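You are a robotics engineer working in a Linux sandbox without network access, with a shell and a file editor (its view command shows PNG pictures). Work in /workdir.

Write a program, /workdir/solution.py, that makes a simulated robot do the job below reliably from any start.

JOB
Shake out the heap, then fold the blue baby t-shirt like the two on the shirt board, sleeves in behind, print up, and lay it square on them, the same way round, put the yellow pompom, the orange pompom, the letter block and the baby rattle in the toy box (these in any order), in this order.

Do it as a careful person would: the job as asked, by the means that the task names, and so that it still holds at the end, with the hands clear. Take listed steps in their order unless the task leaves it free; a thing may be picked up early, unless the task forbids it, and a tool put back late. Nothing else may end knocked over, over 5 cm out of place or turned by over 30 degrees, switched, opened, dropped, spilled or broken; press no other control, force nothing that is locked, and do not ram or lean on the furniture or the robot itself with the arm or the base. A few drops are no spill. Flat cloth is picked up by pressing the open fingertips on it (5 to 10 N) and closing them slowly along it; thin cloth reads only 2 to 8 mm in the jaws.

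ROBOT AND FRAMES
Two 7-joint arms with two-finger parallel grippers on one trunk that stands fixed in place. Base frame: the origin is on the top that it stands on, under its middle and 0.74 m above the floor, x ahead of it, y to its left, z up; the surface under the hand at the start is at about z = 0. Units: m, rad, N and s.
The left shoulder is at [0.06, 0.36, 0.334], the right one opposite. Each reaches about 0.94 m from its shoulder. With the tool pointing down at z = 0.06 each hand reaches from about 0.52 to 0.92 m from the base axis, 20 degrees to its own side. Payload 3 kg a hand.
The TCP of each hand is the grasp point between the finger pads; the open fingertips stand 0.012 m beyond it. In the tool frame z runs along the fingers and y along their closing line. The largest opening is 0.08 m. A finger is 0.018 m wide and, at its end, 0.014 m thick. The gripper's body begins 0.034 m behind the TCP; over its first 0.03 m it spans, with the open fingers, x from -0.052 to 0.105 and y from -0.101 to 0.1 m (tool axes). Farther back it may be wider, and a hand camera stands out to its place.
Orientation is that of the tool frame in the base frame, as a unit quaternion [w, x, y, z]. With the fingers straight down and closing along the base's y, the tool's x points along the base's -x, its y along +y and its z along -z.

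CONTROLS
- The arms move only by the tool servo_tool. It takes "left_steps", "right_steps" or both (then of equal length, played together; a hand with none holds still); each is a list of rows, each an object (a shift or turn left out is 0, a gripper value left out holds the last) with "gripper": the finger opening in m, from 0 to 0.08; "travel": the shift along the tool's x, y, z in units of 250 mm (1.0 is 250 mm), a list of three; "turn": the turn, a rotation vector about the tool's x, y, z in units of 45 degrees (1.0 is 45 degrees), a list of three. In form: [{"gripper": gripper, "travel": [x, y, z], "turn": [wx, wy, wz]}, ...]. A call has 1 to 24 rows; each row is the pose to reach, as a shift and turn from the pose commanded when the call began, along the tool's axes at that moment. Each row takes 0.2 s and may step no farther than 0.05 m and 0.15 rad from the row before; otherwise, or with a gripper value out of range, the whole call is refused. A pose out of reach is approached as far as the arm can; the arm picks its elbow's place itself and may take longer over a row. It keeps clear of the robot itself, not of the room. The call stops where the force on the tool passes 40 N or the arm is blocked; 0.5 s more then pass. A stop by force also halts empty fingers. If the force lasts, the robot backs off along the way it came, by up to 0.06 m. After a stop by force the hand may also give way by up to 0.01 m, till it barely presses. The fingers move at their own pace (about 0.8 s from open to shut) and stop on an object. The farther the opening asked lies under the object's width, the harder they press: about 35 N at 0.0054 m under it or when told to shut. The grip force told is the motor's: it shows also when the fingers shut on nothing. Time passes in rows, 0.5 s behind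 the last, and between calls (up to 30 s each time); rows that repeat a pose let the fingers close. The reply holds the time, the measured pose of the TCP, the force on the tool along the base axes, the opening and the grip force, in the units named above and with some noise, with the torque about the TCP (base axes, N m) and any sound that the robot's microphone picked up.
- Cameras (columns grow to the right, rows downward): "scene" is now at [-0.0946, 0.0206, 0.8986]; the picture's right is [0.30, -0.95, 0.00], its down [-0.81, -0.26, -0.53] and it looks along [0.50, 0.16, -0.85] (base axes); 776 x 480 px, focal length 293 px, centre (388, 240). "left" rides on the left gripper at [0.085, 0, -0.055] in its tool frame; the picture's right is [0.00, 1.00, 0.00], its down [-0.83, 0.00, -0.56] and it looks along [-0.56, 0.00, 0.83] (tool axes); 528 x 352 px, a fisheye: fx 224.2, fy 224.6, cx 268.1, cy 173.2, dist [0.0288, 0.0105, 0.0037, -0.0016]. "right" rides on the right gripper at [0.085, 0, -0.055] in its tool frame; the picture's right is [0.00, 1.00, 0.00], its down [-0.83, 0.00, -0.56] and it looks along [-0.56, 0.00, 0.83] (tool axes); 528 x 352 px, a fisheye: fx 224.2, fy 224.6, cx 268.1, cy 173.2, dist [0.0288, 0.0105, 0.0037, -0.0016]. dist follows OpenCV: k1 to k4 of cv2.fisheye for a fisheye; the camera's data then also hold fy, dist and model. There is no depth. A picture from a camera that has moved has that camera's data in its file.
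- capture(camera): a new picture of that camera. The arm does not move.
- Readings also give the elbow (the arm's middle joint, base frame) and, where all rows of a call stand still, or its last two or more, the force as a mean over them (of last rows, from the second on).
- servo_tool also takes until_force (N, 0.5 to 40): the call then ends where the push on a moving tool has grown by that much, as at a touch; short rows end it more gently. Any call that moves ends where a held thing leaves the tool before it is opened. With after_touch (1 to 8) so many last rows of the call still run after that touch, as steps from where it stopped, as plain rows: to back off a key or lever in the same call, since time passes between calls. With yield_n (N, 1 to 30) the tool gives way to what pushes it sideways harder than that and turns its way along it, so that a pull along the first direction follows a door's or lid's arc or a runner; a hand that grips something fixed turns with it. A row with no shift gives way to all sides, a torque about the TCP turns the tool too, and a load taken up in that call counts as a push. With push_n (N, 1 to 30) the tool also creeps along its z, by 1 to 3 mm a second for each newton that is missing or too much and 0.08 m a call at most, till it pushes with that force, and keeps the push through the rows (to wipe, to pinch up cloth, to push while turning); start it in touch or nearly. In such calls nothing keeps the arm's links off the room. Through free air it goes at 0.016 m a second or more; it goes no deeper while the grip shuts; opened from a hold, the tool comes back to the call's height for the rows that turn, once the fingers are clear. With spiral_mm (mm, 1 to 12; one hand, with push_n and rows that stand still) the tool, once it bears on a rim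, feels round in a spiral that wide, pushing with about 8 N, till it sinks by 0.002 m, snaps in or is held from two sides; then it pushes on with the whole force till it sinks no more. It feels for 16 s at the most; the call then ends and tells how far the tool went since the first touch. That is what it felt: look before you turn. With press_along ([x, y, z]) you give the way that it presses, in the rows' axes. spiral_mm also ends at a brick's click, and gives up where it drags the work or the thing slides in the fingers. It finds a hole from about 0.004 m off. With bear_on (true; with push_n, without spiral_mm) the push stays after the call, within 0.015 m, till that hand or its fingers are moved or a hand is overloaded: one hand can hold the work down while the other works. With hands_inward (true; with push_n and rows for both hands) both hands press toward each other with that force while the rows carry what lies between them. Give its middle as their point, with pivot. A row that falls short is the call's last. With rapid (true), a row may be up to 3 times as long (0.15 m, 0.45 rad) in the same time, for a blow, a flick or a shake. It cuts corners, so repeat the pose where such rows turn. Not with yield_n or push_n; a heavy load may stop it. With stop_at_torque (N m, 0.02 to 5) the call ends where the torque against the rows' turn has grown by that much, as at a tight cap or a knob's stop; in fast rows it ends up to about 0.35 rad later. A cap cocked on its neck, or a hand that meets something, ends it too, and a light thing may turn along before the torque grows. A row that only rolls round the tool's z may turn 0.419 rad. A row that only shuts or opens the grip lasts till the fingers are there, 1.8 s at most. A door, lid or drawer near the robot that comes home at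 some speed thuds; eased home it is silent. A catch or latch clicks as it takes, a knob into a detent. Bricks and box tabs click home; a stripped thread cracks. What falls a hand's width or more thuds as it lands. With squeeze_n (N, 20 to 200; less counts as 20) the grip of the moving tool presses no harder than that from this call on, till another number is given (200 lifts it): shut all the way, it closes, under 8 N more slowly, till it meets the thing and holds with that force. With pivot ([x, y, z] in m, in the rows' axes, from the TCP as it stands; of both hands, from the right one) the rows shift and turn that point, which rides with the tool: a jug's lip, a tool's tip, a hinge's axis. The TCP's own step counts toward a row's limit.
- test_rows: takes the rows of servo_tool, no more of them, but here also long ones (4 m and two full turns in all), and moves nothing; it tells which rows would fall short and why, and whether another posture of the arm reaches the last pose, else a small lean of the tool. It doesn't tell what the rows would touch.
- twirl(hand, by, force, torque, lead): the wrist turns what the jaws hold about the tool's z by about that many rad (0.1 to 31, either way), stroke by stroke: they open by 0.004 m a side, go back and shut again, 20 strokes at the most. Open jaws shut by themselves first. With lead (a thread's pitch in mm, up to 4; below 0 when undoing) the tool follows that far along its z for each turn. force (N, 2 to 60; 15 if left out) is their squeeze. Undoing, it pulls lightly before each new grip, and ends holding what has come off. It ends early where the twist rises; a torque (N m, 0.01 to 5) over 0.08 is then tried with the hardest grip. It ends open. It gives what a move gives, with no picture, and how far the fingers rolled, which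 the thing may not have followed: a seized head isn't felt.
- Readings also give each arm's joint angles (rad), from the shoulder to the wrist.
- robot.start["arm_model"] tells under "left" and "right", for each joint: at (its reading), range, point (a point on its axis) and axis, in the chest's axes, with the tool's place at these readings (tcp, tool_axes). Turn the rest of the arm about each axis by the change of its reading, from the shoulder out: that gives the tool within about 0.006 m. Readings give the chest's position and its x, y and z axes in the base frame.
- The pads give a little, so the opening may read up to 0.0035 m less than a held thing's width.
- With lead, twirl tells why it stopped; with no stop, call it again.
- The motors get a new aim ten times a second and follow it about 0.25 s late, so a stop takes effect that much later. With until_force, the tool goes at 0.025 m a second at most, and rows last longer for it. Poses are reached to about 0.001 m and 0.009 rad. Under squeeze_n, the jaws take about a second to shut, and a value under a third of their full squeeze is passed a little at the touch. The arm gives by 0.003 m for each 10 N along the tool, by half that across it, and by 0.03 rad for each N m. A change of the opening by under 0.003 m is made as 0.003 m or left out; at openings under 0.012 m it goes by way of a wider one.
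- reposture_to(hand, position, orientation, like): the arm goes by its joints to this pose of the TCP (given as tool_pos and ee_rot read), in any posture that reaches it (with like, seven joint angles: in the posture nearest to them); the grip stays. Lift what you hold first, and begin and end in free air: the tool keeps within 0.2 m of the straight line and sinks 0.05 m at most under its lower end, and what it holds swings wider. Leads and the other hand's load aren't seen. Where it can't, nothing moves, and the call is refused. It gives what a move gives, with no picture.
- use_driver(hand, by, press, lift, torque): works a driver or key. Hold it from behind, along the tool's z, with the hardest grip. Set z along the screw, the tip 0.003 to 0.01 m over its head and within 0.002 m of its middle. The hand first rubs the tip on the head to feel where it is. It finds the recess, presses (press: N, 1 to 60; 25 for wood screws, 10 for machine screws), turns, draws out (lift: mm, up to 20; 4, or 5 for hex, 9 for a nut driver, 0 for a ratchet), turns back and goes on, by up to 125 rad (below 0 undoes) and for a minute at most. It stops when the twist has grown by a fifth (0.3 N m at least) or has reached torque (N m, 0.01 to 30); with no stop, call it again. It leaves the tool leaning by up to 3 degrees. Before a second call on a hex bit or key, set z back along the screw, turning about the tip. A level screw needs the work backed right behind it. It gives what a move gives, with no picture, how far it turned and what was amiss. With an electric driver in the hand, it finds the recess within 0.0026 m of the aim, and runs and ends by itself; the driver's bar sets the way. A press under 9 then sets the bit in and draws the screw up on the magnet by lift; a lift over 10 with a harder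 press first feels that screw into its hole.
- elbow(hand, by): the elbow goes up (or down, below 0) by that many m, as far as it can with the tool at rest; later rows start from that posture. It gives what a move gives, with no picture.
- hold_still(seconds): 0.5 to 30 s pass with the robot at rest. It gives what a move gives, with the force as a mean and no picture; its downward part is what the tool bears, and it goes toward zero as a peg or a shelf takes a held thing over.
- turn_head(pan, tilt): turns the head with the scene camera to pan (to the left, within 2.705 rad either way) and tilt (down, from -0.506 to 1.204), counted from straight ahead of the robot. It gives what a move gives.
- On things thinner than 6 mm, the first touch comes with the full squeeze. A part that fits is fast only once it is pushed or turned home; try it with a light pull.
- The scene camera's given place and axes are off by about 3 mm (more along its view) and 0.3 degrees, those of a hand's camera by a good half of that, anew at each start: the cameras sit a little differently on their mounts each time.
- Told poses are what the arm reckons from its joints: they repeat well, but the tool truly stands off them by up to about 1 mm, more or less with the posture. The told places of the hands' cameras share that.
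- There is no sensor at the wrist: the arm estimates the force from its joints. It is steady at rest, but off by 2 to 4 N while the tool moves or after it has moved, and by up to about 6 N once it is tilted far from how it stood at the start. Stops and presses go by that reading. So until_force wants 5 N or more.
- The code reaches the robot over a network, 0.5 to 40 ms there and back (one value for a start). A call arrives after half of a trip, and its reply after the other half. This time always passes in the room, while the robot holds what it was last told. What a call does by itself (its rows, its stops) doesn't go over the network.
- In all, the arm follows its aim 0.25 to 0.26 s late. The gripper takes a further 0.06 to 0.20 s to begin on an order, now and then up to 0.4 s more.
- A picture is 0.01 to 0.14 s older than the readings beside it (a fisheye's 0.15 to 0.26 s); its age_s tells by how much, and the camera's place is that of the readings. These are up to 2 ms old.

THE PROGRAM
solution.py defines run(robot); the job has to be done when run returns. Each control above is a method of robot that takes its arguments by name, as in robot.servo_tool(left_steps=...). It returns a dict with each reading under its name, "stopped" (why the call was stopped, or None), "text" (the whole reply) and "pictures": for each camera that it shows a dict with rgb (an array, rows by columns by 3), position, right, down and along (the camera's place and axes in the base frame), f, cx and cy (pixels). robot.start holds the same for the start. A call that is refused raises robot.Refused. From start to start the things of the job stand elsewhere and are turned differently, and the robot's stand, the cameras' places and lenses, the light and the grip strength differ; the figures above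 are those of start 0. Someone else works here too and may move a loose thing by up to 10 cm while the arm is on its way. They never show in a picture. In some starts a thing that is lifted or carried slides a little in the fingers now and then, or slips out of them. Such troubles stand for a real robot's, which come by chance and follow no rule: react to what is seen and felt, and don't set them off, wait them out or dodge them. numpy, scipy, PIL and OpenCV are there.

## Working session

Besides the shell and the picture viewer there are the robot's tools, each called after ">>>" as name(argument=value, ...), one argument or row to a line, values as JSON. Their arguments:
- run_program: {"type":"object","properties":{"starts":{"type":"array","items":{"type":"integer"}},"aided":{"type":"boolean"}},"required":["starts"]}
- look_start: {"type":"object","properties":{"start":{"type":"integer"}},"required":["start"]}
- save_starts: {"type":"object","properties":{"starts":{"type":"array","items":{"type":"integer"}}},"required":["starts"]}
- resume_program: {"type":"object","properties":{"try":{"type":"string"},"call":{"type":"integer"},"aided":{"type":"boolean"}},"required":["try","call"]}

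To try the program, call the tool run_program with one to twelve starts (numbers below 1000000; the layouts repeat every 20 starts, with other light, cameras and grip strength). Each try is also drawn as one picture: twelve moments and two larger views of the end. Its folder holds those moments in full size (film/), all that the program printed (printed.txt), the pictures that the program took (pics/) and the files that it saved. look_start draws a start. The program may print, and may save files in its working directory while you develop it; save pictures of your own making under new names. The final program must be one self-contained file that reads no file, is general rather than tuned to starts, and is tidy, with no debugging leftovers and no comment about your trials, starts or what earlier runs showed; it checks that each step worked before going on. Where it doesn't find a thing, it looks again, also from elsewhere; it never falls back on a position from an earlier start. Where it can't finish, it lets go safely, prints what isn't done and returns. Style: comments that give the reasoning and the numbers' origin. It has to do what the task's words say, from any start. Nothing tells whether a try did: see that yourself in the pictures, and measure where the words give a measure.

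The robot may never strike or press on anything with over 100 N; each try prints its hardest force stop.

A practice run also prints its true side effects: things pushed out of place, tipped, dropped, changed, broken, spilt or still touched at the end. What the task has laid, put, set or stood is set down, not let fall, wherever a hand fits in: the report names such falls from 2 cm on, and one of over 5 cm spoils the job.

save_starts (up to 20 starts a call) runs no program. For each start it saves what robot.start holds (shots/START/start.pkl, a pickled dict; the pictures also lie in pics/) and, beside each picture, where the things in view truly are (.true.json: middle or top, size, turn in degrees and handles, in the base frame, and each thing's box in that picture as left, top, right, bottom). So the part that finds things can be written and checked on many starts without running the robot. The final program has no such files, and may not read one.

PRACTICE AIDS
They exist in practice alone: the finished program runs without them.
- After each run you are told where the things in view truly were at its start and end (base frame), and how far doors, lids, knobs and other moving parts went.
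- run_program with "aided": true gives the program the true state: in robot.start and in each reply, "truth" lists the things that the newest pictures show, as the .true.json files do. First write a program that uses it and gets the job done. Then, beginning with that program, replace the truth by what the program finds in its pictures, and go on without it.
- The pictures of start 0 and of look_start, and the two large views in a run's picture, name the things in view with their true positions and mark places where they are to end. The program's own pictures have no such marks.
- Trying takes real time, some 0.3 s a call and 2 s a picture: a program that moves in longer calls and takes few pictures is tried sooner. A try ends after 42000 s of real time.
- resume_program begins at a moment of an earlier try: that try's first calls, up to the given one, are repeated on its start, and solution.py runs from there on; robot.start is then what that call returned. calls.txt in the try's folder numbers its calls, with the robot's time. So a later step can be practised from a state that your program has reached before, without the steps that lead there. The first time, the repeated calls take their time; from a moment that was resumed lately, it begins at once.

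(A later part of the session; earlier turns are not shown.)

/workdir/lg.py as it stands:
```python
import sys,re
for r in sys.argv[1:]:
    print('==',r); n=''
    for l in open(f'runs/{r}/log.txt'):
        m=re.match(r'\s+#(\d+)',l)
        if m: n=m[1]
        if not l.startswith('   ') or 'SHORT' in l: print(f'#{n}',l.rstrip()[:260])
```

```bash
cd /workdir; python3 lg.py 014_start0 014_start3 014_start8 014_start9 014_start12 014_start13 | cut -c1-190
```

```text
== 014_start0
#4 box [0.473 0.164] 0.0 pile [ 0.445 -0.543] 0.025939568748249542 lane -0.1463228762704489
#7 open_out: area 0.0209 shown 0.16 flat False up False holds [] cost 0.142 at [ 0.565 -0.141] 112.0
#44 stretch to [ 0.42  -0.246] 240.0 cost 0.014
#53 open_out: area 0.0575 shown 0.47 flat False up False holds [1] cost 0.231 at [ 0.379 -0.295] 25.0
#53 lay_out 1 flips [False, True] from [ 0.379 -0.295] 25.0 to [ 0.54  -0.216] 0.0 cost 0.008 crossing [25.  0.]
#70 open_out: area 0.0857 shown 0.62 flat False up False holds [0, 1, 3] cost 0.162 at [ 0.531 -0.21 ] 5.0
#70 lay_out 0 flips [np.False_] from [ 0.531 -0.21 ] 5.0 to [ 0.46  -0.107] 60.0 cost 0.069 crossing [ 5. 60.]
#87 open_out: area 0.0888 shown 0.75 flat True up False holds [0, 1, 2, 3] cost 0.06 at [ 0.45  -0.116] 63.0
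#87 STAGE sides
#107 side 1 edges [0.067 0.069 0.069 0.069 0.071] length [-0.005  0.329]
#124 side -1 edges [0.067 0.071 0.071 0.07  0.073] length [-0.008  0.328]
#124 STAGE across
#124 hem -0.007833966791465627 -0.06475441442308985 0.06193750138869842
#124 cross False (0.3, 0.3) [np.float64(0.062), np.float64(0.066)]
#141 STAGE pile
#145 bundle [ 0.486 -0.053] 64.4 sides [0.171 0.141] fill 0.97
#145 lay_on_pile lean 0 aim [ 0.454 -0.542] 2.1
#164 bundle [ 0.465 -0.544] -8.8 sides [0.172 0.16 ] fill 0.91
#164 on pile [ 0.011 -0.003] -10.9
== 014_start3
#4 box [0.466 0.175] 0.0 pile [ 0.477 -0.54 ] 0.18020193253913197 lane -0.1452468616319949
#4 HIGH RISE
#7 open_out: area 0.0209 shown 0.14 flat False up False holds [] cost 0.13 at [ 0.342 -0.114] 170.0
#44 stretch to [ 0.42  -0.235] 240.0 cost 0.011
#53 open_out: area 0.0609 shown 0.46 flat False up True holds [1, 3] cost 0.146 at [ 0.416 -0.267] 98.0
#53 lay_out 1 flips [False, True] from [ 0.427 -0.268] 99.0 to [ 0.54  -0.215] 0.0 cost 0.011 crossing [-81.   0.]
#72 open_out: area 0.086 shown 0.57 flat False up False holds [0, 1, 3] cost 0.167 at [ 0.539 -0.224] 1.0
#72 lay_out 0 flips [np.False_] from [ 0.539 -0.224] 1.0 to [ 0.46  -0.106] 60.0 cost 0.063 crossing [ 1. 60.]
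#90 open_out: area 0.0881 shown 0.66 flat False up False holds [0, 1, 2, 3] cost 0.057 at [ 0.446 -0.11 ] 62.0
#90 no way for hold 1 0
#90 no way for hold 2 0
#90 lay_out 3 flips [False, True] from [ 0.439 -0.104] 64.0 to [ 0.38  -0.126] 120.0 cost 0.01 crossing [-46.  50.]
#105    #105 [2708s t=194.2] 7 l:[0.177,-0.183,0.083] Fz-1 w40.0 e0.59 r:[0.346,-0.332,0.062] Fz0 w39.8 e0.65  SHORT
#109    #109 [2721s t=198.7] 4 r:[0.346,-0.332,0.063] Fz0 w39.8 e0.65  SHORT
#111 open_out: area 0.0895 shown 0.74 flat False up True holds [1, 2, 3] cost 0.101 at [ 0.352 -0.156] 127.0
#111 no way for hold 1 0
#111 no way for hold 2 0
#111 no way for hold 3 0
#131 stretch to [ 0.36  -0.235] 230.0 cost 0.01
#140 open_out: area 0.0585 shown 0.47 flat False up True holds [0, 2] cost 0.197 at [ 0.308 -0.274] 236.0
#140 lay_out 0 flips [np.True_] from [ 0.308 -0.274] 236.0 to [ 0.46  -0.106] 60.0 cost 0.063 crossing [56. 60.]
#154 FAILED Traceback (most recent call last):
#154   File "solution.py", line 1451, in run
#154   File "solution.py", line 1099, in open_out
#154 <run_path>.GiveUp: the shirt could not be laid out flat
#154 
== 014_start8
#4 box [0.469 0.244] -0.03490658503988659 pile [ 0.445 -0.314] 0.5358312434944672 lane -0.025717779528364765
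#7 open_out: area 0.0206 shown 0.13 flat False up False holds [] cost 0.128 at [0.343 0.007] 168.0
#44 stretch to [ 0.56  -0.076] 350.0 cost 0.021
#54 open_out: area 0.0584 shown 0.43 flat False up False holds [1, 2] cost 0.137 at [ 0.606 -0.07 ] 130.0
#54 no way for hold 1 0
#54 lay_out 2 flips [False, True] from [ 0.606 -0.07 ] 130.0 to [ 0.38  -0.046] 110.0 cost 0.02 crossing [60. 40.]
#68    #68 [1823s t=116.1] 6 l:[0.185,-0.056,0.06] Fz1 w16.6 e0.60 r:[0.306,-0.238,0.053] Fz1 w16.8 e0.64  SHORT
#70    #70 [1827s t=117.3] 4 l:[0.185,-0.056,0.154] Fz2 w39.6 e0.65  SHORT
#74 open_out: area 0.0783 shown 0.46 flat False up False holds [1, 2] cost 0.05 at [ 0.376 -0.034] 110.0
#74 no way for hold 1 0
#74 no way for hold 2 0
#81 SETBACK the cloth is not in the jaws
#87 open_out: area 0.0774 shown 0.45 flat False up False holds [1, 2] cost 0.05 at [ 0.378 -0.034] 109.0
#107 stretch to [ 0.56  -0.066] 350.0 cost 0.02
#117 open_out: area 0.0459 shown 0.24 flat False up False holds [3] cost 0.141 at [ 0.622 -0.096] 294.0
#117 no way for hold 3 0
#137 stretch to [ 0.56  -0.066] 340.0 cost 0.028
#147 open_out: area 0.0445 shown 0.43 flat False up False holds [0, 2] cost 0.183 at [ 0.656 -0.089] 31.0
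#147 lay_out 0 flips [np.False_] from [ 0.656 -0.089] 31.0 to [ 0.38  -0.036] 60.0 cost 0.052 crossing [31. 60.]
#156 SETBACK the cloth is not in the jaws
#159 FAILED Traceback (most recent call last):
#159   File "solution.py", line 1451, in run
#159   File "solution.py", line 1099, in open_out
#159 <run_path>.GiveUp: the shirt could not be laid out flat
#159 
== 014_start9
#4 box [0.474 0.151] 0.03490658503988659 pile [ 0.441 -0.563] 0.5323677515988865 lane -0.13878547673878053
#4 HIGH RISE
#7 open_out: area 0.021 shown 0.14 flat False up False holds [] cost 0.127 at [ 0.376 -0.157] 260.0
#44 stretch to [ 0.4   -0.258] 240.0 cost 0.016
#53 open_out: area 0.0666 shown 0.59 flat False up True holds [1, 3] cost 0.207 at [ 0.375 -0.301] 102.0
#53 lay_out 1 flips [False, True] from [ 0.375 -0.301] 102.0 to [ 0.54  -0.229] 0.0 cost 0.022 crossing [-78.   0.]
#73 open_out: area 0.0824 shown 0.47 flat False up False holds [0, 1, 3] cost 0.163 at [ 0.536 -0.215] -1.0
#73 lay_out 0 flips [np.False_] from [ 0.536 -0.215] -1.0 to [ 0.46  -0.119] 60.0 cost 0.08 crossing [-1. 60.]
#91 open_out: area 0.0894 shown 0.71 flat True up False holds [0, 1, 2, 3] cost 0.072 at [ 0.438 -0.123] 64.0
#91 STAGE sides
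#111 side 1 edges [0.063 0.068 0.07  0.074 0.078] length [-0.007  0.332]
#128 side -1 edges [0.07  0.069 0.067 0.067 0.07 ] length [-0.008  0.33 ]
#128 STAGE across
#128 hem -0.008117956656361896 -0.0694848824594729 0.05982060922380558
#128 cross False (0.3, 0.3) [np.float64(0.049), np.float64(0.067)]
#145 STAGE pile
#149 bundle [ 0.466 -0.062] 63.4 sides [0.176 0.149] fill 0.94
#149 lay_on_pile lean 0 aim [ 0.444 -0.562] 30.3
#168 bundle [ 0.449 -0.545] 27.7 sides [0.196 0.162] fill 0.81
#168 on pile [0.014 0.012] -2.6
== 014_start12
#4 box [0.482 0.273] 0.0 pile [ 0.426 -0.459] 0.20639144219728633 lane -0.1473366149907993
#4 HIGH RISE
#7 open_out: area 0.0206 shown 0.14 flat False up False holds [] cost 0.154 at [0.368 0.075] 176.0
#44 stretch to [ 0.42  -0.147] 240.0 cost 0.005
#53 open_out: area 0.0763 shown 0.56 flat False up True holds [0, 3] cost 0.04 at [ 0.438 -0.166] 239.0
#53 lay_out 0 flips [np.True_] from [ 0.438 -0.166] 239.0 to [ 0.4   -0.068] 50.0 cost 0.022 crossing [59. 50.]
#70 open_out: area 0.0856 shown 0.55 flat True up False holds [0, 1, 3] cost 0.025 at [ 0.385 -0.067] 51.0
#70 STAGE sides
#76 FAILED ift.heading))
#76   File "solution.py", line 443, in each
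#76   File "solution.py", line 907, in <lambda>
#76   File "solution.py", line 852, in edge_near
#76 <run_path>.Setback: the edge of the shirt is no longer where it was seen
#76 
== 014_start13
#4 box [0.467 0.246] 0.0 pile [ 0.466 -0.391] -0.41681200523611217 lane -0.11448439820242617
#7 open_out: area 0.0214 shown 0.16 flat False up False holds [] cost 0.112 at [ 0.569 -0.035] 113.0
#44 stretch to [ 0.52  -0.094] 340.0 cost 0.02
#48 SETBACK the left hand did not get where it was sent: stopped in row 13 (left hand): the force on the tool passed its limit at 48 N (the readings are from after the stop); the commanded p
#54 open_out: area 0.0534 shown 0.38 flat False up False holds [1] cost 0.153 at [ 0.512 -0.157] 181.0
#54 lay_out 1 flips [False, True] from [ 0.523 -0.133] 182.0 to [ 0.54  -0.134] 0.0 cost 0.007 crossing [2. 0.]
#71 open_out: area 0.0771 shown 0.39 flat False up False holds [0, 2, 3] cost 0.134 at [ 0.559 -0.14 ] 8.0
#71 lay_out 0 flips [np.False_] from [ 0.559 -0.14 ] 8.0 to [ 0.4   -0.045] 60.0 cost 0.037 crossing [ 8. 60.]
#89 open_out: area 0.0887 shown 0.76 flat True up False holds [0, 1, 3] cost 0.045 at [ 0.386 -0.053] 65.0
#89 STAGE sides
#109 side 1 edges [0.066 0.066 0.066 0.065 0.065] length [-0.005  0.333]
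#126 side -1 edges [0.073 0.074 0.072 0.071 0.077] length [-0.006  0.332]
#126 STAGE across
#126 hem -0.0060684755159614 -0.07052221907542704 0.061834361404588443
#126 cross False (0.3, 0.3) [np.float64(0.05), np.float64(-0.011)]
#143 STAGE pile
#147 bundle [0.421 0.012] 65.8 sides [0.169 0.139] fill 0.97
#147 lay_on_pile lean 0 aim [ 0.471 -0.392] -23.5
#166 bundle [ 0.472 -0.393] -25.7 sides [0.168 0.158] fill 0.92
#166 on pile [0.001 0.   ] -2.2
```

```bash
cd /workdir; ls; wc -l src/* dev/*; cat build.sh; ls runs | tail -30
```

```text
bak
build.sh
common.py
dev
lg.py
mock.py
ov.py
pics
runs
sh2.py
sheet.py
shots
solution.py
src
start0
t_arm.py
t_fit.py
t_hold.py
t_p.py
t_plan.py
t_side.py
t_things.py
   88 src/10_head.py
  177 src/20_vision.py
   93 src/30_things.py
  198 src/40_rig.py
   72 src/50_desk.py
  207 src/55_model.py
  378 src/60_shirt.py
  204 src/70_toys.py
   62 dev/base.py
   15 dev/e1.py
   11 dev/e2.py
   16 dev/e3.py
   61 dev/e4.py
   35 dev/e5.py
   12 dev/e6.py
   25 dev/e7.py
   32 dev/e8.py
   11 dev/e9.py
   88 dev/fit.py
   26 dev/log.py
   36 dev/vis0.py
 1847 total
#!/bin/sh
cat src/[1-7]*.py dev/log.py dev/$1.py > solution.py && python3 -m pyflakes solution.py 2>/dev/null; python3 -c "import ast;ast.parse(open('solution.py').read())" && wc -l solution.py
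009_start12
009_start16
009_start2
009_start7
009_start8
010_start0
010_start12
010_start13
010_start3
010_start8
010_start9
011_start0
011_start1
011_start2
011_start3
011_start4
011_start5
012_start0
012_start12
012_start13
012_start3
012_start8
012_start9
013_start0
014_start0
014_start12
014_start13
014_start3
014_start8
014_start9
```

```bash
cd /workdir; cat src/10_head.py src/20_vision.py
```

```text
"""Shake out a baby t-shirt, fold it like those on the shirt board, lay it on them, and box the toys.

All seeing is done in top views: a picture is projected onto a level plane, things are cut out by
colour, and their known outlines are matched to the cut-outs. Lengths are in m, angles in rad.
"""
import contextlib
import functools
import itertools

import cv2
import numpy as np
from scipy.spatial import cKDTree
from scipy.spatial.transform import Rotation

HANDS = ('left', 'right')
SHOULDER = {'left': np.array([0.06, 0.36]), 'right': np.array([0.06, -0.36])}


class Setback(Exception):
    """A step did not work; the caller looks again and tries anew."""


class GiveUp(Exception):
    """A part of the job cannot be done."""


def report(setback):
    print(f'Trying again: {setback}.')


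# ---------------------------------------------------------------- plane geometry

def unit(angle):
    return np.stack([np.cos(angle), np.sin(angle)], -1)


def bearing(v):
    return float(np.arctan2(v[1], v[0]))


def wrap(angle, period=2 * np.pi):
    return (angle + period / 2) % period - period / 2


def length(v):
    return np.linalg.norm(v, axis=-1)


def turned(points, angle):
    points = np.asarray(points, float)
    c, s = np.cos(angle), np.sin(angle)
    return np.stack([c * points[..., 0] - s * points[..., 1], s * points[..., 0] + c * points[..., 1]], -1)


def rectangle(along, across):
    return np.array([(-1, -1), (1, -1), (1, 1), (-1, 1)]) * (along / 2, across / 2)


def edge_points(polygon, step=0.005):
    """Evenly spaced points round a polygon, with their outward normals."""
    polygon = np.asarray(polygon, float)
    if cv2.contourArea(polygon.astype(np.float32), oriented=True) < 0:
        polygon = polygon[::-1]
    ring = np.vstack([polygon, polygon[:1]])
    run = np.r_[0, np.cumsum(length(np.diff(ring, axis=0)))]
    at = np.arange(0, run[-1], step)
    points = np.stack([np.interp(at, run, ring[:, k]) for k in (0, 1)], 1)
    way = np.roll(points, -2, 0) - np.roll(points, 2, 0)
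    return points, turned(way, -np.pi / 2) / np.maximum(length(way), 1e-9)[:, None]


def beyond(polygon, points):
    """How far each point lies outside a polygon (below 0: inside)."""
    ring = np.asarray(polygon, np.float32)
    return -np.array([cv2.pointPolygonTest(ring, (float(x), float(y)), True) for x, y in points])


class Place:
    """Where a flat thing lies: the origin of its own frame and the bearing of its first axis."""

    def __init__(self, at, heading):
        self.at, self.heading = np.array(at, float), float(heading)

    def world(self, own):
        return self.at + turned(own, self.heading)

    def own(self, world):
        return turned(np.asarray(world) - self.at, -self.heading)


# ---------------------------------------------------------------- top views

# The grid covers the desk in front of the robot; 2 mm is about what the cameras resolve there.
CELL, CORNER = 0.002, np.array([0.80, 0.50])
GRID = CORNER - CELL * np.stack(np.meshgrid(np.arange(370), np.arange(640), indexing='ij'), -1)


def project(picture, points):
    d = points - np.asarray(picture['position'])
    x, y, z = (d @ np.asarray(picture[axis]) for axis in ('right', 'down', 'along'))
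    if picture.get('model') == 'fisheye':
        r = np.maximum(np.hypot(x, y), 1e-9)
        angle = np.arctan2(r, z)
        scale = angle * np.polyval([*picture['dist'][::-1], 1], angle ** 2) / r
    else:
        scale = 1 / np.maximum(z, 1e-6)
    return picture['cx'] + picture['f'] * x * scale, picture['cy'] + picture.get('fy', picture['f']) * y * scale


def balanced(rgb):
    """The picture without its colour cast: desk, wall and robot, which fill most of it, are grey."""
    rgb = rgb.astype(np.float32)
    sample = rgb[::4, ::4].reshape(-1, 3)
    low, high = sample.min(1), sample.max(1)
    grey = sample[(low > 40) & (high < 250) & (low > 0.62 * high) & (sample[:, 2] < 1.25 * sample[:, 0])]
    return rgb / np.median(grey / grey.mean(1, keepdims=True), axis=0) if len(grey) > 200 else rgb


def square(cells):
    return np.ones((cells, cells), np.uint8)


class TopView:
    """Pictures projected onto the level plane at height z; each cell comes from the nearest camera."""

    def __init__(self, pictures, z):
        self.rgb = np.zeros((*GRID.shape[:2], 3), np.float32)
        nearest = np.full(GRID.shape[:2], np.inf)
        for picture in pictures:
            rows, columns = picture['rgb'].shape[:2]
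            u, v = project(picture, np.dstack([GRID, np.full(GRID.shape[:2], z)]))
            seen = (u > 1) & (u < columns - 1) & (v > 1) & (v < rows - 1)
            if picture.get('model') == 'fisheye':
                # The hand's own fingers begin at 0.64 of the picture's height, the dark rim at 1.15 f.
                seen &= (v < 0.62 * rows) & (np.hypot(u - picture['cx'], v - picture['cy']) < 1.1 * picture['f'])
            away = np.where(seen, length(GRID - np.asarray(picture['position'])[:2]), np.inf)
            rgb = cv2.remap(balanced(picture['rgb']), np.float32(u - 0.5), np.float32(v - 0.5), cv2.INTER_LINEAR)
            self.rgb[away < nearest] = rgb[away < nearest]
            nearest = np.minimum(nearest, away)
        self.seen, self.z, self.eye = np.isfinite(nearest), z, np.asarray(pictures[0]['position'])
        r, g, b = np.moveaxis(cv2.GaussianBlur(self.rgb, (0, 0), 0.8) + 4, -1, 0)
        # Colour ratios that do not change with brightness; all are 0 on grey.
        self.warm, self.red, self.yellow = (r - b) / (r + b), (r - g) / (r + g), (g - b) / (g + b)

    def sees(self, points):
        cells = np.clip(np.round((CORNER - points) / CELL).astype(int), 0, np.array(self.seen.shape) - 1)
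        return cv2.erode(self.seen.astype(np.uint8), square(5))[cells[..., 0], cells[..., 1]] > 0

    def blobs(self, mask, gap=0.01, least=0.0002):
        """Filled patches of a mask, largest first; gaps are bridged, specks under `least` m2 dropped."""
        mask = cv2.morphologyEx((mask & self.seen).astype(np.uint8), cv2.MORPH_OPEN, square(3))
        mask = cv2.morphologyEx(mask, cv2.MORPH_CLOSE, square(int(gap / CELL) | 1))
        rings, _ = cv2.findContours(mask, cv2.RETR_EXTERNAL, cv2.CHAIN_APPROX_NONE)
        rings = [ring for ring in rings if cv2.contourArea(ring) * CELL ** 2 > least]
        return [Blob(self, ring) for ring in sorted(rings, key=cv2.contourArea, reverse=True)]

    def shirt(self):
        # The blue cloth reads about -0.28 warm and -0.19 red; the limits lie half way to grey.
        blobs = self.blobs((self.warm < -0.15) & (self.red < -0.09), least=0.002)
        return blobs[0] if blobs else None

    def duck(self):
        """Cells in the colour of the shirts' print, which reads about 0.5 yellow and 0.07 red."""
        return self.seen & (self.yellow > 0.27) & (self.red < 0.13)

    def square_edges(self, at, inner, outer):
        """The bearing, within 45 degrees of x, of the edges of a square that show in a ring round a point."""
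        along, across = np.gradient(cv2.GaussianBlur(self.rgb[..., 0], (0, 0), 0.6))
        slope = (along + 1j * across)[(length(GRID - at) > inner) & (length(GRID - at) < outer)]
        return float(np.angle(np.sum(slope ** 4 / (np.abs(slope) ** 2 + 1))) / 4)

    def cardboard(self):
        """Cells in the colour of the box and the shirt board: about 0.27 warm and 0.11 red."""
        return (self.warm > 0.16) & (self.red > 0.05) & (self.yellow > 0.08) & (self.warm < 0.45)


class Blob:
    """A patch in a top view: its cells and the part of its rim that is a true edge, not the view's."""

    def __init__(self, view, ring):
        self.view, self.ring = view, ring
        self.mask = cv2.drawContours(np.zeros(GRID.shape[:2], np.uint8), [ring], -1, 1, -1) > 0
        self.points = GRID[self.mask]
        self.centre, self.area = self.points.mean(0), len(self.points) * CELL ** 2
        self.polygon = CORNER - CELL * ring[:, 0, ::-1]
        rim, normals = edge_points(self.polygon)
        row, column = np.round((CORNER - rim) / CELL).astype(int).T
        true_edge = cv2.erode(view.seen.astype(np.uint8), square(7), borderValue=0)[row, column] > 0
        self.whole = bool(true_edge.all())
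        # The ring runs through the outermost cells' middles, half a cell inside the edge.
        self.rim, self.normals = (rim + normals * CELL / 2)[true_edge], normals[true_edge]

    def hull(self, *others):
        return Blob(self.view, cv2.convexHull(np.vstack([blob.ring for blob in (self, *others)])))

    def cuboid(self, sides, bottom, top):
        """The place of the cuboid whose silhouette is most like this patch, and the mean miss of the rim."""
        eye, fits = self.view.eye, []
        spread = (eye[2] - self.view.z) / (eye[2] - np.array([bottom, top]))
        for heading in np.radians(np.arange(-90, 90, 2)):
            place = Place(self.centre, heading)
            for _ in range(2):
                corners = eye[:2] + (place.world(rectangle(*sides)) - eye[:2]) * spread[:, None, None]
                silhouette = cv2.convexHull(corners.reshape(-1, 2).astype(np.float32))[:, 0]
                moments = cv2.moments(silhouette)
                shift = self.centre - np.array([moments['m10'], moments['m01']]) / moments['m00']
                place.at += shift
            fits.append((np.abs(beyond(silhouette + shift, self.rim)).mean(), place))
        miss, place = min(fits, key=lambda fit: fit[0])
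        return place, miss


class Outline:
    """The known outline of a flat thing, to be matched to a rim that may show only a part of it."""

    NEAR = 0.006    # a rim point this near counts as on the outline: two pixels of the scene camera

    def __init__(self, polygon, part=slice(None)):
        self.polygon = np.asarray(polygon, float)
        self.points, self.normals = (values[part] for values in edge_points(polygon))
        self.tree = cKDTree(self.oriented(self.points, self.normals))

    @staticmethod
    def oriented(points, normals):
        """Points for a neighbour search in which an edge facing another way counts as farther."""
        return np.hstack([points, 0.008 * normals])

    def settle(self, place, blob, within=0.02):
        """Slide the outline from `place` onto the blob's rim, heeding ever nearer points only."""
        for reach in np.maximum(within * 0.75 ** np.arange(8), 0.007):
            rim = place.own(blob.rim)
            away, k = self.tree.query(self.oriented(rim, turned(blob.normals, -place.heading)))
            near = away < reach
            if near.sum() < 10:
                break
            rim, normal = rim[near], self.normals[k[near]]
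            rates = np.column_stack([normal, rim[:, 0] * normal[:, 1] - rim[:, 1] * normal[:, 0]])
            misses = ((rim - self.points[k[near]]) * normal).sum(1)
            # The small damping holds still what a lone straight edge leaves free.
            step = np.linalg.solve(rates.T @ rates + np.diag([0.5, 0.5, 0.002]), rates.T @ misses)
            place = Place(place.world(step[:2]), place.heading + step[2])
        return place

    def shown(self, place, blob):
        """For each point of the outline, whether the blob's rim runs there."""
        rim = cKDTree(self.oriented(place.own(blob.rim), turned(blob.normals, -place.heading)))
        return rim.query(self.oriented(self.points, self.normals))[0] < 1.3 * self.NEAR

    def score(self, place, blob):
        """Rim on the outline speaks for a place, rim well outside it against."""
        return self.shown(place, blob).sum() - 0.7 * (beyond(self.polygon, place.own(blob.rim)) > 2 * self.NEAR).sum()

    def find(self, blob):
        """Likely places, best first: rim points vote for the shifts that put a like-facing edge on them."""
        bin_size, peaks = 0.008, []
        for heading in np.radians(np.arange(0, 360, 4)):
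            i, j = np.nonzero(blob.normals @ turned(self.normals, heading).T > 0.95)
            bins = np.round((blob.rim[i] - turned(self.points[j], heading) - blob.centre) / bin_size).astype(int) + 100
            votes = np.bincount(bins[:, 0] * 200 + bins[:, 1], minlength=40000).reshape(200, 200)
            votes = cv2.GaussianBlur(votes.astype(np.float32), (3, 3), 0.7)
            best = np.array(np.unravel_index(votes.argmax(), votes.shape))
            peaks.append((votes.max(), Place(blob.centre + (best - 100) * bin_size, heading)))
        tops = [p for k, p in enumerate(peaks) if p[0] >= max(peaks[k - 1][0], peaks[(k + 1) % len(peaks)][0])]
        places = [self.settle(place, blob) for _, place in sorted(tops, key=lambda p: -p[0])[:10]]
        return sorted(places, key=lambda place: -self.score(place, blob))
```

```bash
cd /workdir; cat src/30_things.py src/40_rig.py
```

```text
# ---------------------------------------------------------------- the things on the desk

BOARD = Outline(rectangle(0.24, 0.21))      # the shirt board; its first axis points to the collars
PILE_SIZE, PILE_TOP = np.array([0.178, 0.163]), 0.046
BOX_SIZE, BOX_RIM, BOX_FLOOR = np.array([0.15, 0.18]), 0.056, 0.010
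TOY_BOARD_TOP, TUB_RIM = 0.006, 0.07


def find_pile(pictures):
    """The place of the folded shirts, heading toward their collars, or None."""
    view, top = TopView(pictures, 0.005), TopView(pictures, PILE_TOP)
    # The grey shirts hardly differ from the desk, but they lie square and in the middle of their board.
    for duck in top.blobs(top.duck(), least=0.0008):
        # They may hide stretches of the board's margin, so all its pieces round the print are taken.
        pieces = view.blobs(view.cardboard() & (length(GRID - duck.centre) < 0.21), least=0.0004)
        board = pieces[0].hull(*pieces) if pieces else None
        if board and 0.7 < board.area / (0.24 * 0.21) < 1.3:
            place = BOARD.find(board)[0]
            if BOARD.shown(place, board).mean() > 0.55 and length(duck.centre - place.at) < 0.07:
                # The print lies toward the fold, away from the collar.
                return Place(place.at, wrap(place.heading + np.pi * (place.own(duck.centre)[0] > 0)))
    return None


def find_box(pictures):
    """The place of the toy box, heading away from the robot across its long sides, or None."""
    view = TopView(pictures, BOX_RIM)
    for blob in view.blobs(view.cardboard(), gap=0.006, least=0.02):
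        body = cv2.morphologyEx(blob.mask.astype(np.uint8), cv2.MORPH_OPEN, square(11)) > 0
        for box in view.blobs(body, least=0.02)[:1]:
            if box.whole and view.cardboard()[box.mask].mean() > 0.55:
                place, miss = box.hull().cuboid(BOX_SIZE, TOY_BOARD_TOP, BOX_RIM)
                if miss < 0.005:
                    return place
    return None


class Toy:
    """A kind of toy: the width that the jaws meet, half its height and its outline from above."""

    def __init__(self, name, width, half_height, sides):
        self.name, self.width, self.half_height, self.sides = name, width, half_height, np.array(sides)


RATTLE = Toy('baby rattle', 0.013, 0.015, (0.094, 0.030))
BLOCK = Toy('letter block', 0.036, 0.018, (0.036, 0.036))
YELLOW = Toy('yellow pompom', 0.043, 0.022, (0.045, 0.045))
ORANGE = Toy('orange pompom', 0.043, 0.022, (0.045, 0.045))


def find_toys(pictures, box):
    """The places of the toys that show, on their board, near it or in the box."""
    view = TopView(pictures, 0.025)
    own = box.own(GRID)
    about = (np.abs(own - (-0.09, 0)) < (0.32, 0.24)).all(-1)
    found = {}
    pompom = (view.yellow > 0.35) & about
    for toy, mask in ((YELLOW, pompom & (view.red > 0.11) & (view.red < 0.25)), (ORANGE, pompom & (view.red >= 0.25))):
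        for blob in view.blobs(mask, least=0.0007)[:1]:
            if blob.whole and blob.area < 0.003:
                found[toy] = Place(blob.centre, 0)
    ends = view.blobs((view.red > 0.24) & (view.yellow < 0.22) & about, gap=0.006, least=0.00025)[:2]
    if len(ends) == 2 and all(end.whole for end in ends) and 0.055 < length(ends[0].centre - ends[1].centre) < 0.09:
        found[RATTLE] = Place((ends[0].centre + ends[1].centre) / 2, bearing(ends[0].centre - ends[1].centre))
    # The green letters and frames make the block yellower for its red than cardboard and the rattle's handle.
    wood = (view.yellow > 0.07) & (view.yellow < 0.33) & (view.warm > 0) & about
    for toy, place in found.items():
        wood &= (np.abs(place.own(GRID)) > toy.sides / 2 + 0.002).any(-1)
    lettered = cv2.morphologyEx((wood & (view.yellow - view.red > 0.085)).astype(np.uint8), cv2.MORPH_OPEN, square(2))
    for blob in view.blobs(wood & (cv2.dilate(lettered, square(3)) > 0), least=0.0009):
        if blob.whole and blob.area < 0.005:
            top = TOY_BOARD_TOP + 2 * BLOCK.half_height
            place, miss = blob.hull().cuboid(BLOCK.sides, TOY_BOARD_TOP, top)
            if miss < 0.005:
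                # The frame on its top face tells the heading better than the silhouette does.
                found[BLOCK] = Place(place.at, TopView(pictures, top).square_edges(place.at, 0.012, 0.023))
                break
    return found


def find_tub_side(pictures, box):
    """The y of the right side of the sewing tub, which stands behind the box and is grey like the desk.

    Its rim shows as a thin bright line along x. If it doesn't, the side is put at the end of the search.
    """
    view = TopView(pictures, TUB_RIM)
    rows, ys = np.abs(GRID[:, 0, 0] - box.at[0] - 0.19) < 0.04, GRID[0, :, 1]
    brightness = np.log(view.rgb[rows].mean((0, 2)) + 1)
    ridge = brightness - (np.roll(brightness, 3) + np.roll(brightness, -3)) / 2
    ridge[np.abs(ys - box.at[1] + 0.115) > 0.075] = 0
    return ys[ridge.argmax()] - 0.004 if ridge.max() > 0.03 else box.at[1] - 0.19


# ---------------------------------------------------------------- moving

STRAIGHT_DOWN = np.diag([-1.0, 1.0, -1.0])
FINGERTIP = 0.012       # the fingertips stand this far beyond the TCP
WRIST = 0.22            # and the wrist this far behind it
WRIST_RANGE = 2.3       # the last joint turns 2.9 either way, but near its ends the elbow swings out


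class Pose:
    """A hand pointing down: TCP, the bearing toward which its camera looks, and the lean of its top.

    The jaws close across that bearing. `grip` None keeps the opening.
    """

    def __init__(self, at, z, facing, grip=None, lean=(0, 0)):
        self.at, self.z, self.facing = np.array(at, float), float(z), float(facing)
        self.grip, self.lean = grip, np.array(lean, float)

    def but(self, **changes):
        return Pose(**{**vars(self), **changes})

    def raised(self, z):
        """The pose backed off along the fingers to height z."""
        return self.but(at=self.at + self.lean * (z - self.z), z=z)

    def axes(self):
        tip = Rotation.from_rotvec([-self.lean[1], self.lean[0], 0]) * Rotation.from_rotvec([0, 0, self.facing])
        return tip.as_matrix() @ STRAIGHT_DOWN


# At rest the hands are out of the scene camera's view of the middle of the desk, with the elbows up.
PARKED = {'left': Pose((0.38, 0.36), 0.3, -0.8, 0.04), 'right': Pose((0.42, -0.52), 0.3, 0.4, 0.04)}
RESTING = {'left': [0, -0.7, 0, 2.8, 0, 1.0, -0.8], 'right': [-0.4, -0.45, 0, 2.6, 0, 1.0, -0.8]}
RESTING_ELBOW = {'left': np.array([-0.08, 0.36, 0.63]), 'right': np.array([0, -0.335, 0.655])}


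def wrist_middle(hand, at):
    """The facing at which the last joint stands in the middle of its useful range."""
    return bearing(at - SHOULDER[hand]) + (-0.4 if hand == 'left' else 0.4)


def wrist_turn(hand, pose):
    return wrap(pose.facing - wrist_middle(hand, pose.at))


def facing_for(hand, at, closing, like=None):
    """Of the two facings that close the jaws along a bearing, the one nearer to `like` or to mid-range."""
    middle = wrist_middle(hand, at)
    like = middle if like is None else like
    options = [f for f in (closing - np.pi / 2, closing + np.pi / 2) if abs(wrap(f - middle)) < WRIST_RANGE]
    return min(options, key=lambda f: abs(wrap(f - like)))


def lack(gap, wanted):
    """The cost of a gap that is too small; costs are squared lengths."""
    return np.maximum(wanted - gap, 0) ** 2


def strain(left, right, z):
    """The cost of having the wrists over these points and the TCPs at height z; test_rows gave the limits.

    A wrist stays 0.3 from its shoulder, 0.27 from the other, and 0.21 from the other arm. Upper arm and
    forearm span 0.69, and the wrist stands 0.088 beyond them; at z = 0.127 it is level with the shoulder.
    """
    cost, farthest = 0, 0.088 + np.sqrt(0.69 ** 2 - (z - 0.127) ** 2)
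    for shoulder, wrist, other in ((SHOULDER['left'], left, right), (SHOULDER['right'], right, left)):
        arm, other = wrist - shoulder, other - shoulder
        reach = length(arm)
        nearest = arm * np.clip((arm * other).sum(-1) / reach ** 2, 0, 1)[..., None]
        # The elbow can often dodge the other hand, so that limit counts for less.
        cost = (cost + lack(reach, 0.3) + lack(farthest, reach) + lack(length(other), 0.27)
                + 0.3 * lack(length(other - nearest), 0.21))
    return cost


def overhead(hand, at, z):
    """The pose in which a hand's camera looks nearly straight down on a point, from 0.08 over z."""
    out = unit(bearing(at - SHOULDER[hand]))
    return Pose(at + 0.05 * out, z, bearing(out), 0.04, 0.35 * out)


def each(poses, change):
    return {hand: change(pose) for hand, pose in poses.items()}


class Rig:
    """The robot, commanded by lists of poses for one hand or both."""

    def __init__(self, robot):
        self.robot, self.state = robot, robot.start

    def call(self, tool, **arguments):
        try:
            reply = getattr(self.robot, tool)(**arguments)
        except self.robot.Refused as refusal:
            raise Setback(f'{tool} was refused: {refusal}') from refusal
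        if 'left_tool_pos' in reply:
            self.state = reply
        return reply

    def picture(self, camera):
        return self.call('capture', camera=camera)['pictures'][camera]

    def opening(self, hand):
        return self.state[hand + '_gripper_width']

    def measured(self, hand):
        w, x, y, z = self.state[hand + '_ee_rot']
        return np.array(self.state[hand + '_tool_pos'], float), Rotation.from_quat([x, y, z, w]).as_matrix()

    def pose(self, hand):
        tcp, axes = self.measured(hand)
        top = -axes[:2, 2]
        lean = top * np.arcsin(min(length(top), 1)) / max(length(top), 1e-9)
        level = Rotation.from_rotvec([lean[1], -lean[0], 0]).as_matrix() @ axes
        return Pose(tcp[:2], tcp[2], bearing(-level[:2, 0]), lean=lean)

    def paths(self, goals, step, turn):
        """Poses from where the hands are through their goals, in step with each other.

        A wrist turns through the middle of its range, never across the gap between its ends.
        """
        goals = {hand: [poses] if isinstance(poses, Pose) else poses for hand, poses in goals.items()}
        last, paths = {hand: self.pose(hand) for hand in goals}, {hand: [] for hand in goals}
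        for stage in zip(*goals.values()):
            legs, count = [], 1
            for hand, b in zip(goals, stage):
                a = last[hand]
                swing = wrap(wrist_middle(hand, b.at) - wrist_middle(hand, a.at)) + wrist_turn(hand, b) - wrist_turn(hand, a)
                count = max(count, np.hypot(length(b.at - a.at), b.z - a.z) / step,
                            np.hypot(swing, length(b.lean - a.lean)) / turn)
                legs.append((hand, a, b, swing))
                last[hand] = b
            for hand, a, b, swing in legs:
                paths[hand] += [Pose(a.at + t * (b.at - a.at), a.z + t * (b.z - a.z), a.facing + t * swing, b.grip,
                                     a.lean + t * (b.lean - a.lean))
                                for t in np.linspace(0, 1, int(np.ceil(count)) + 1)[1:]]
        return paths

    def rows(self, hand, poses):
        """Poses as the servo's rows: along the tool's axes, in units of 0.25 m and 45 degrees."""
        tcp, axes = self.measured(hand)
        return [{'travel': (axes.T @ (np.r_[pose.at, pose.z] - tcp) / 0.25).tolist(),
                 'turn': (Rotation.from_matrix(axes.T @ pose.axes()).as_rotvec() / (np.pi / 4)).tolist(),
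                 **({} if pose.grip is None else {'gripper': float(pose.grip)})} for pose in poses]

    def reaches(self, goals):
        """Whether the arms can go through these poses without meeting a limit or each other."""
        paths = self.paths(goals, step=0.1, turn=0.3)
        count = len(next(iter(paths.values())))
        keep = np.unique(np.linspace(0, count - 1, 24).round().astype(int))
        rows = {hand + '_steps': self.rows(hand, [path[k] for k in keep]) for hand, path in paths.items()}
        return 'every row is in reach' in self.call('test_rows', **rows)['text']

    def play(self, paths, **options):
        """Send rows, 24 to a call; gives the reason if the robot stopped."""
        for first in range(0, len(next(iter(paths.values()))), 24):
            rows = {hand + '_steps': self.rows(hand, path[first:first + 24]) for hand, path in paths.items()}
            stopped = self.call('servo_tool', **rows, **options)['stopped']
            if stopped:
                return stopped
        return None

    def move(self, goals, step=0.04, rest=0):
        """Go through the goals. The steps stay a little under the servo's limits of 0.05 m and 0.15 rad."""
        paths = {hand: path + path[-1:] * rest for hand, path in self.paths(goals, step, 0.125).items()}
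        stopped = self.play(paths)
        for hand, path in paths.items():
            if stopped or length(self.measured(hand)[0] - np.r_[path[-1].at, path[-1].z]) > 0.02:
                raise Setback(f'the {hand} hand did not get where it was sent: {stopped}')

    def aim_for(self, goals, **options):
        """Go as far toward the goals as the arms can, where it doesn't matter exactly how far that is."""
        with contextlib.suppress(Setback):
            self.move(goals, **options)

    def park(self, hands=HANDS):
        """Bring empty hands to their rest, by the joints where an arm has wound itself up."""
        goals = {hand: [self.pose(hand).raised(max(self.pose(hand).z, 0.12)), PARKED[hand]] for hand in hands}
        if self.reaches(goals):
            self.play(self.paths(goals, 0.045, 0.14))
        for hand in [*hands, *hands]:
            rest = PARKED[hand]
            if length(self.pose(hand).at - rest.at) > 0.02 or length(self.state[hand + '_elbow'] - RESTING_ELBOW[hand]) > 0.13:
                x, y, z, w = Rotation.from_matrix(rest.axes()).as_quat()
                if self.pose(hand).z < 0.2:
                    self.aim_for({hand: self.pose(hand).raised(0.2).but(grip=rest.grip)})
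                with contextlib.suppress(Setback):
                    self.call('reposture_to', hand=hand, position=[*rest.at, rest.z], orientation=[w, x, y, z], like=RESTING[hand])

    def feel_down(self, goals):
        """Lower the hands to their goals or to the first touch; 6 N is just over the reading's error."""
        return bool(self.play(self.paths(goals, 0.01, 0.1), until_force=6))

    def grip(self, openings, **options):
        self.call('servo_tool', **{hand + '_steps': [{'gripper': float(v)}] for hand, v in openings.items()}, **options)
```

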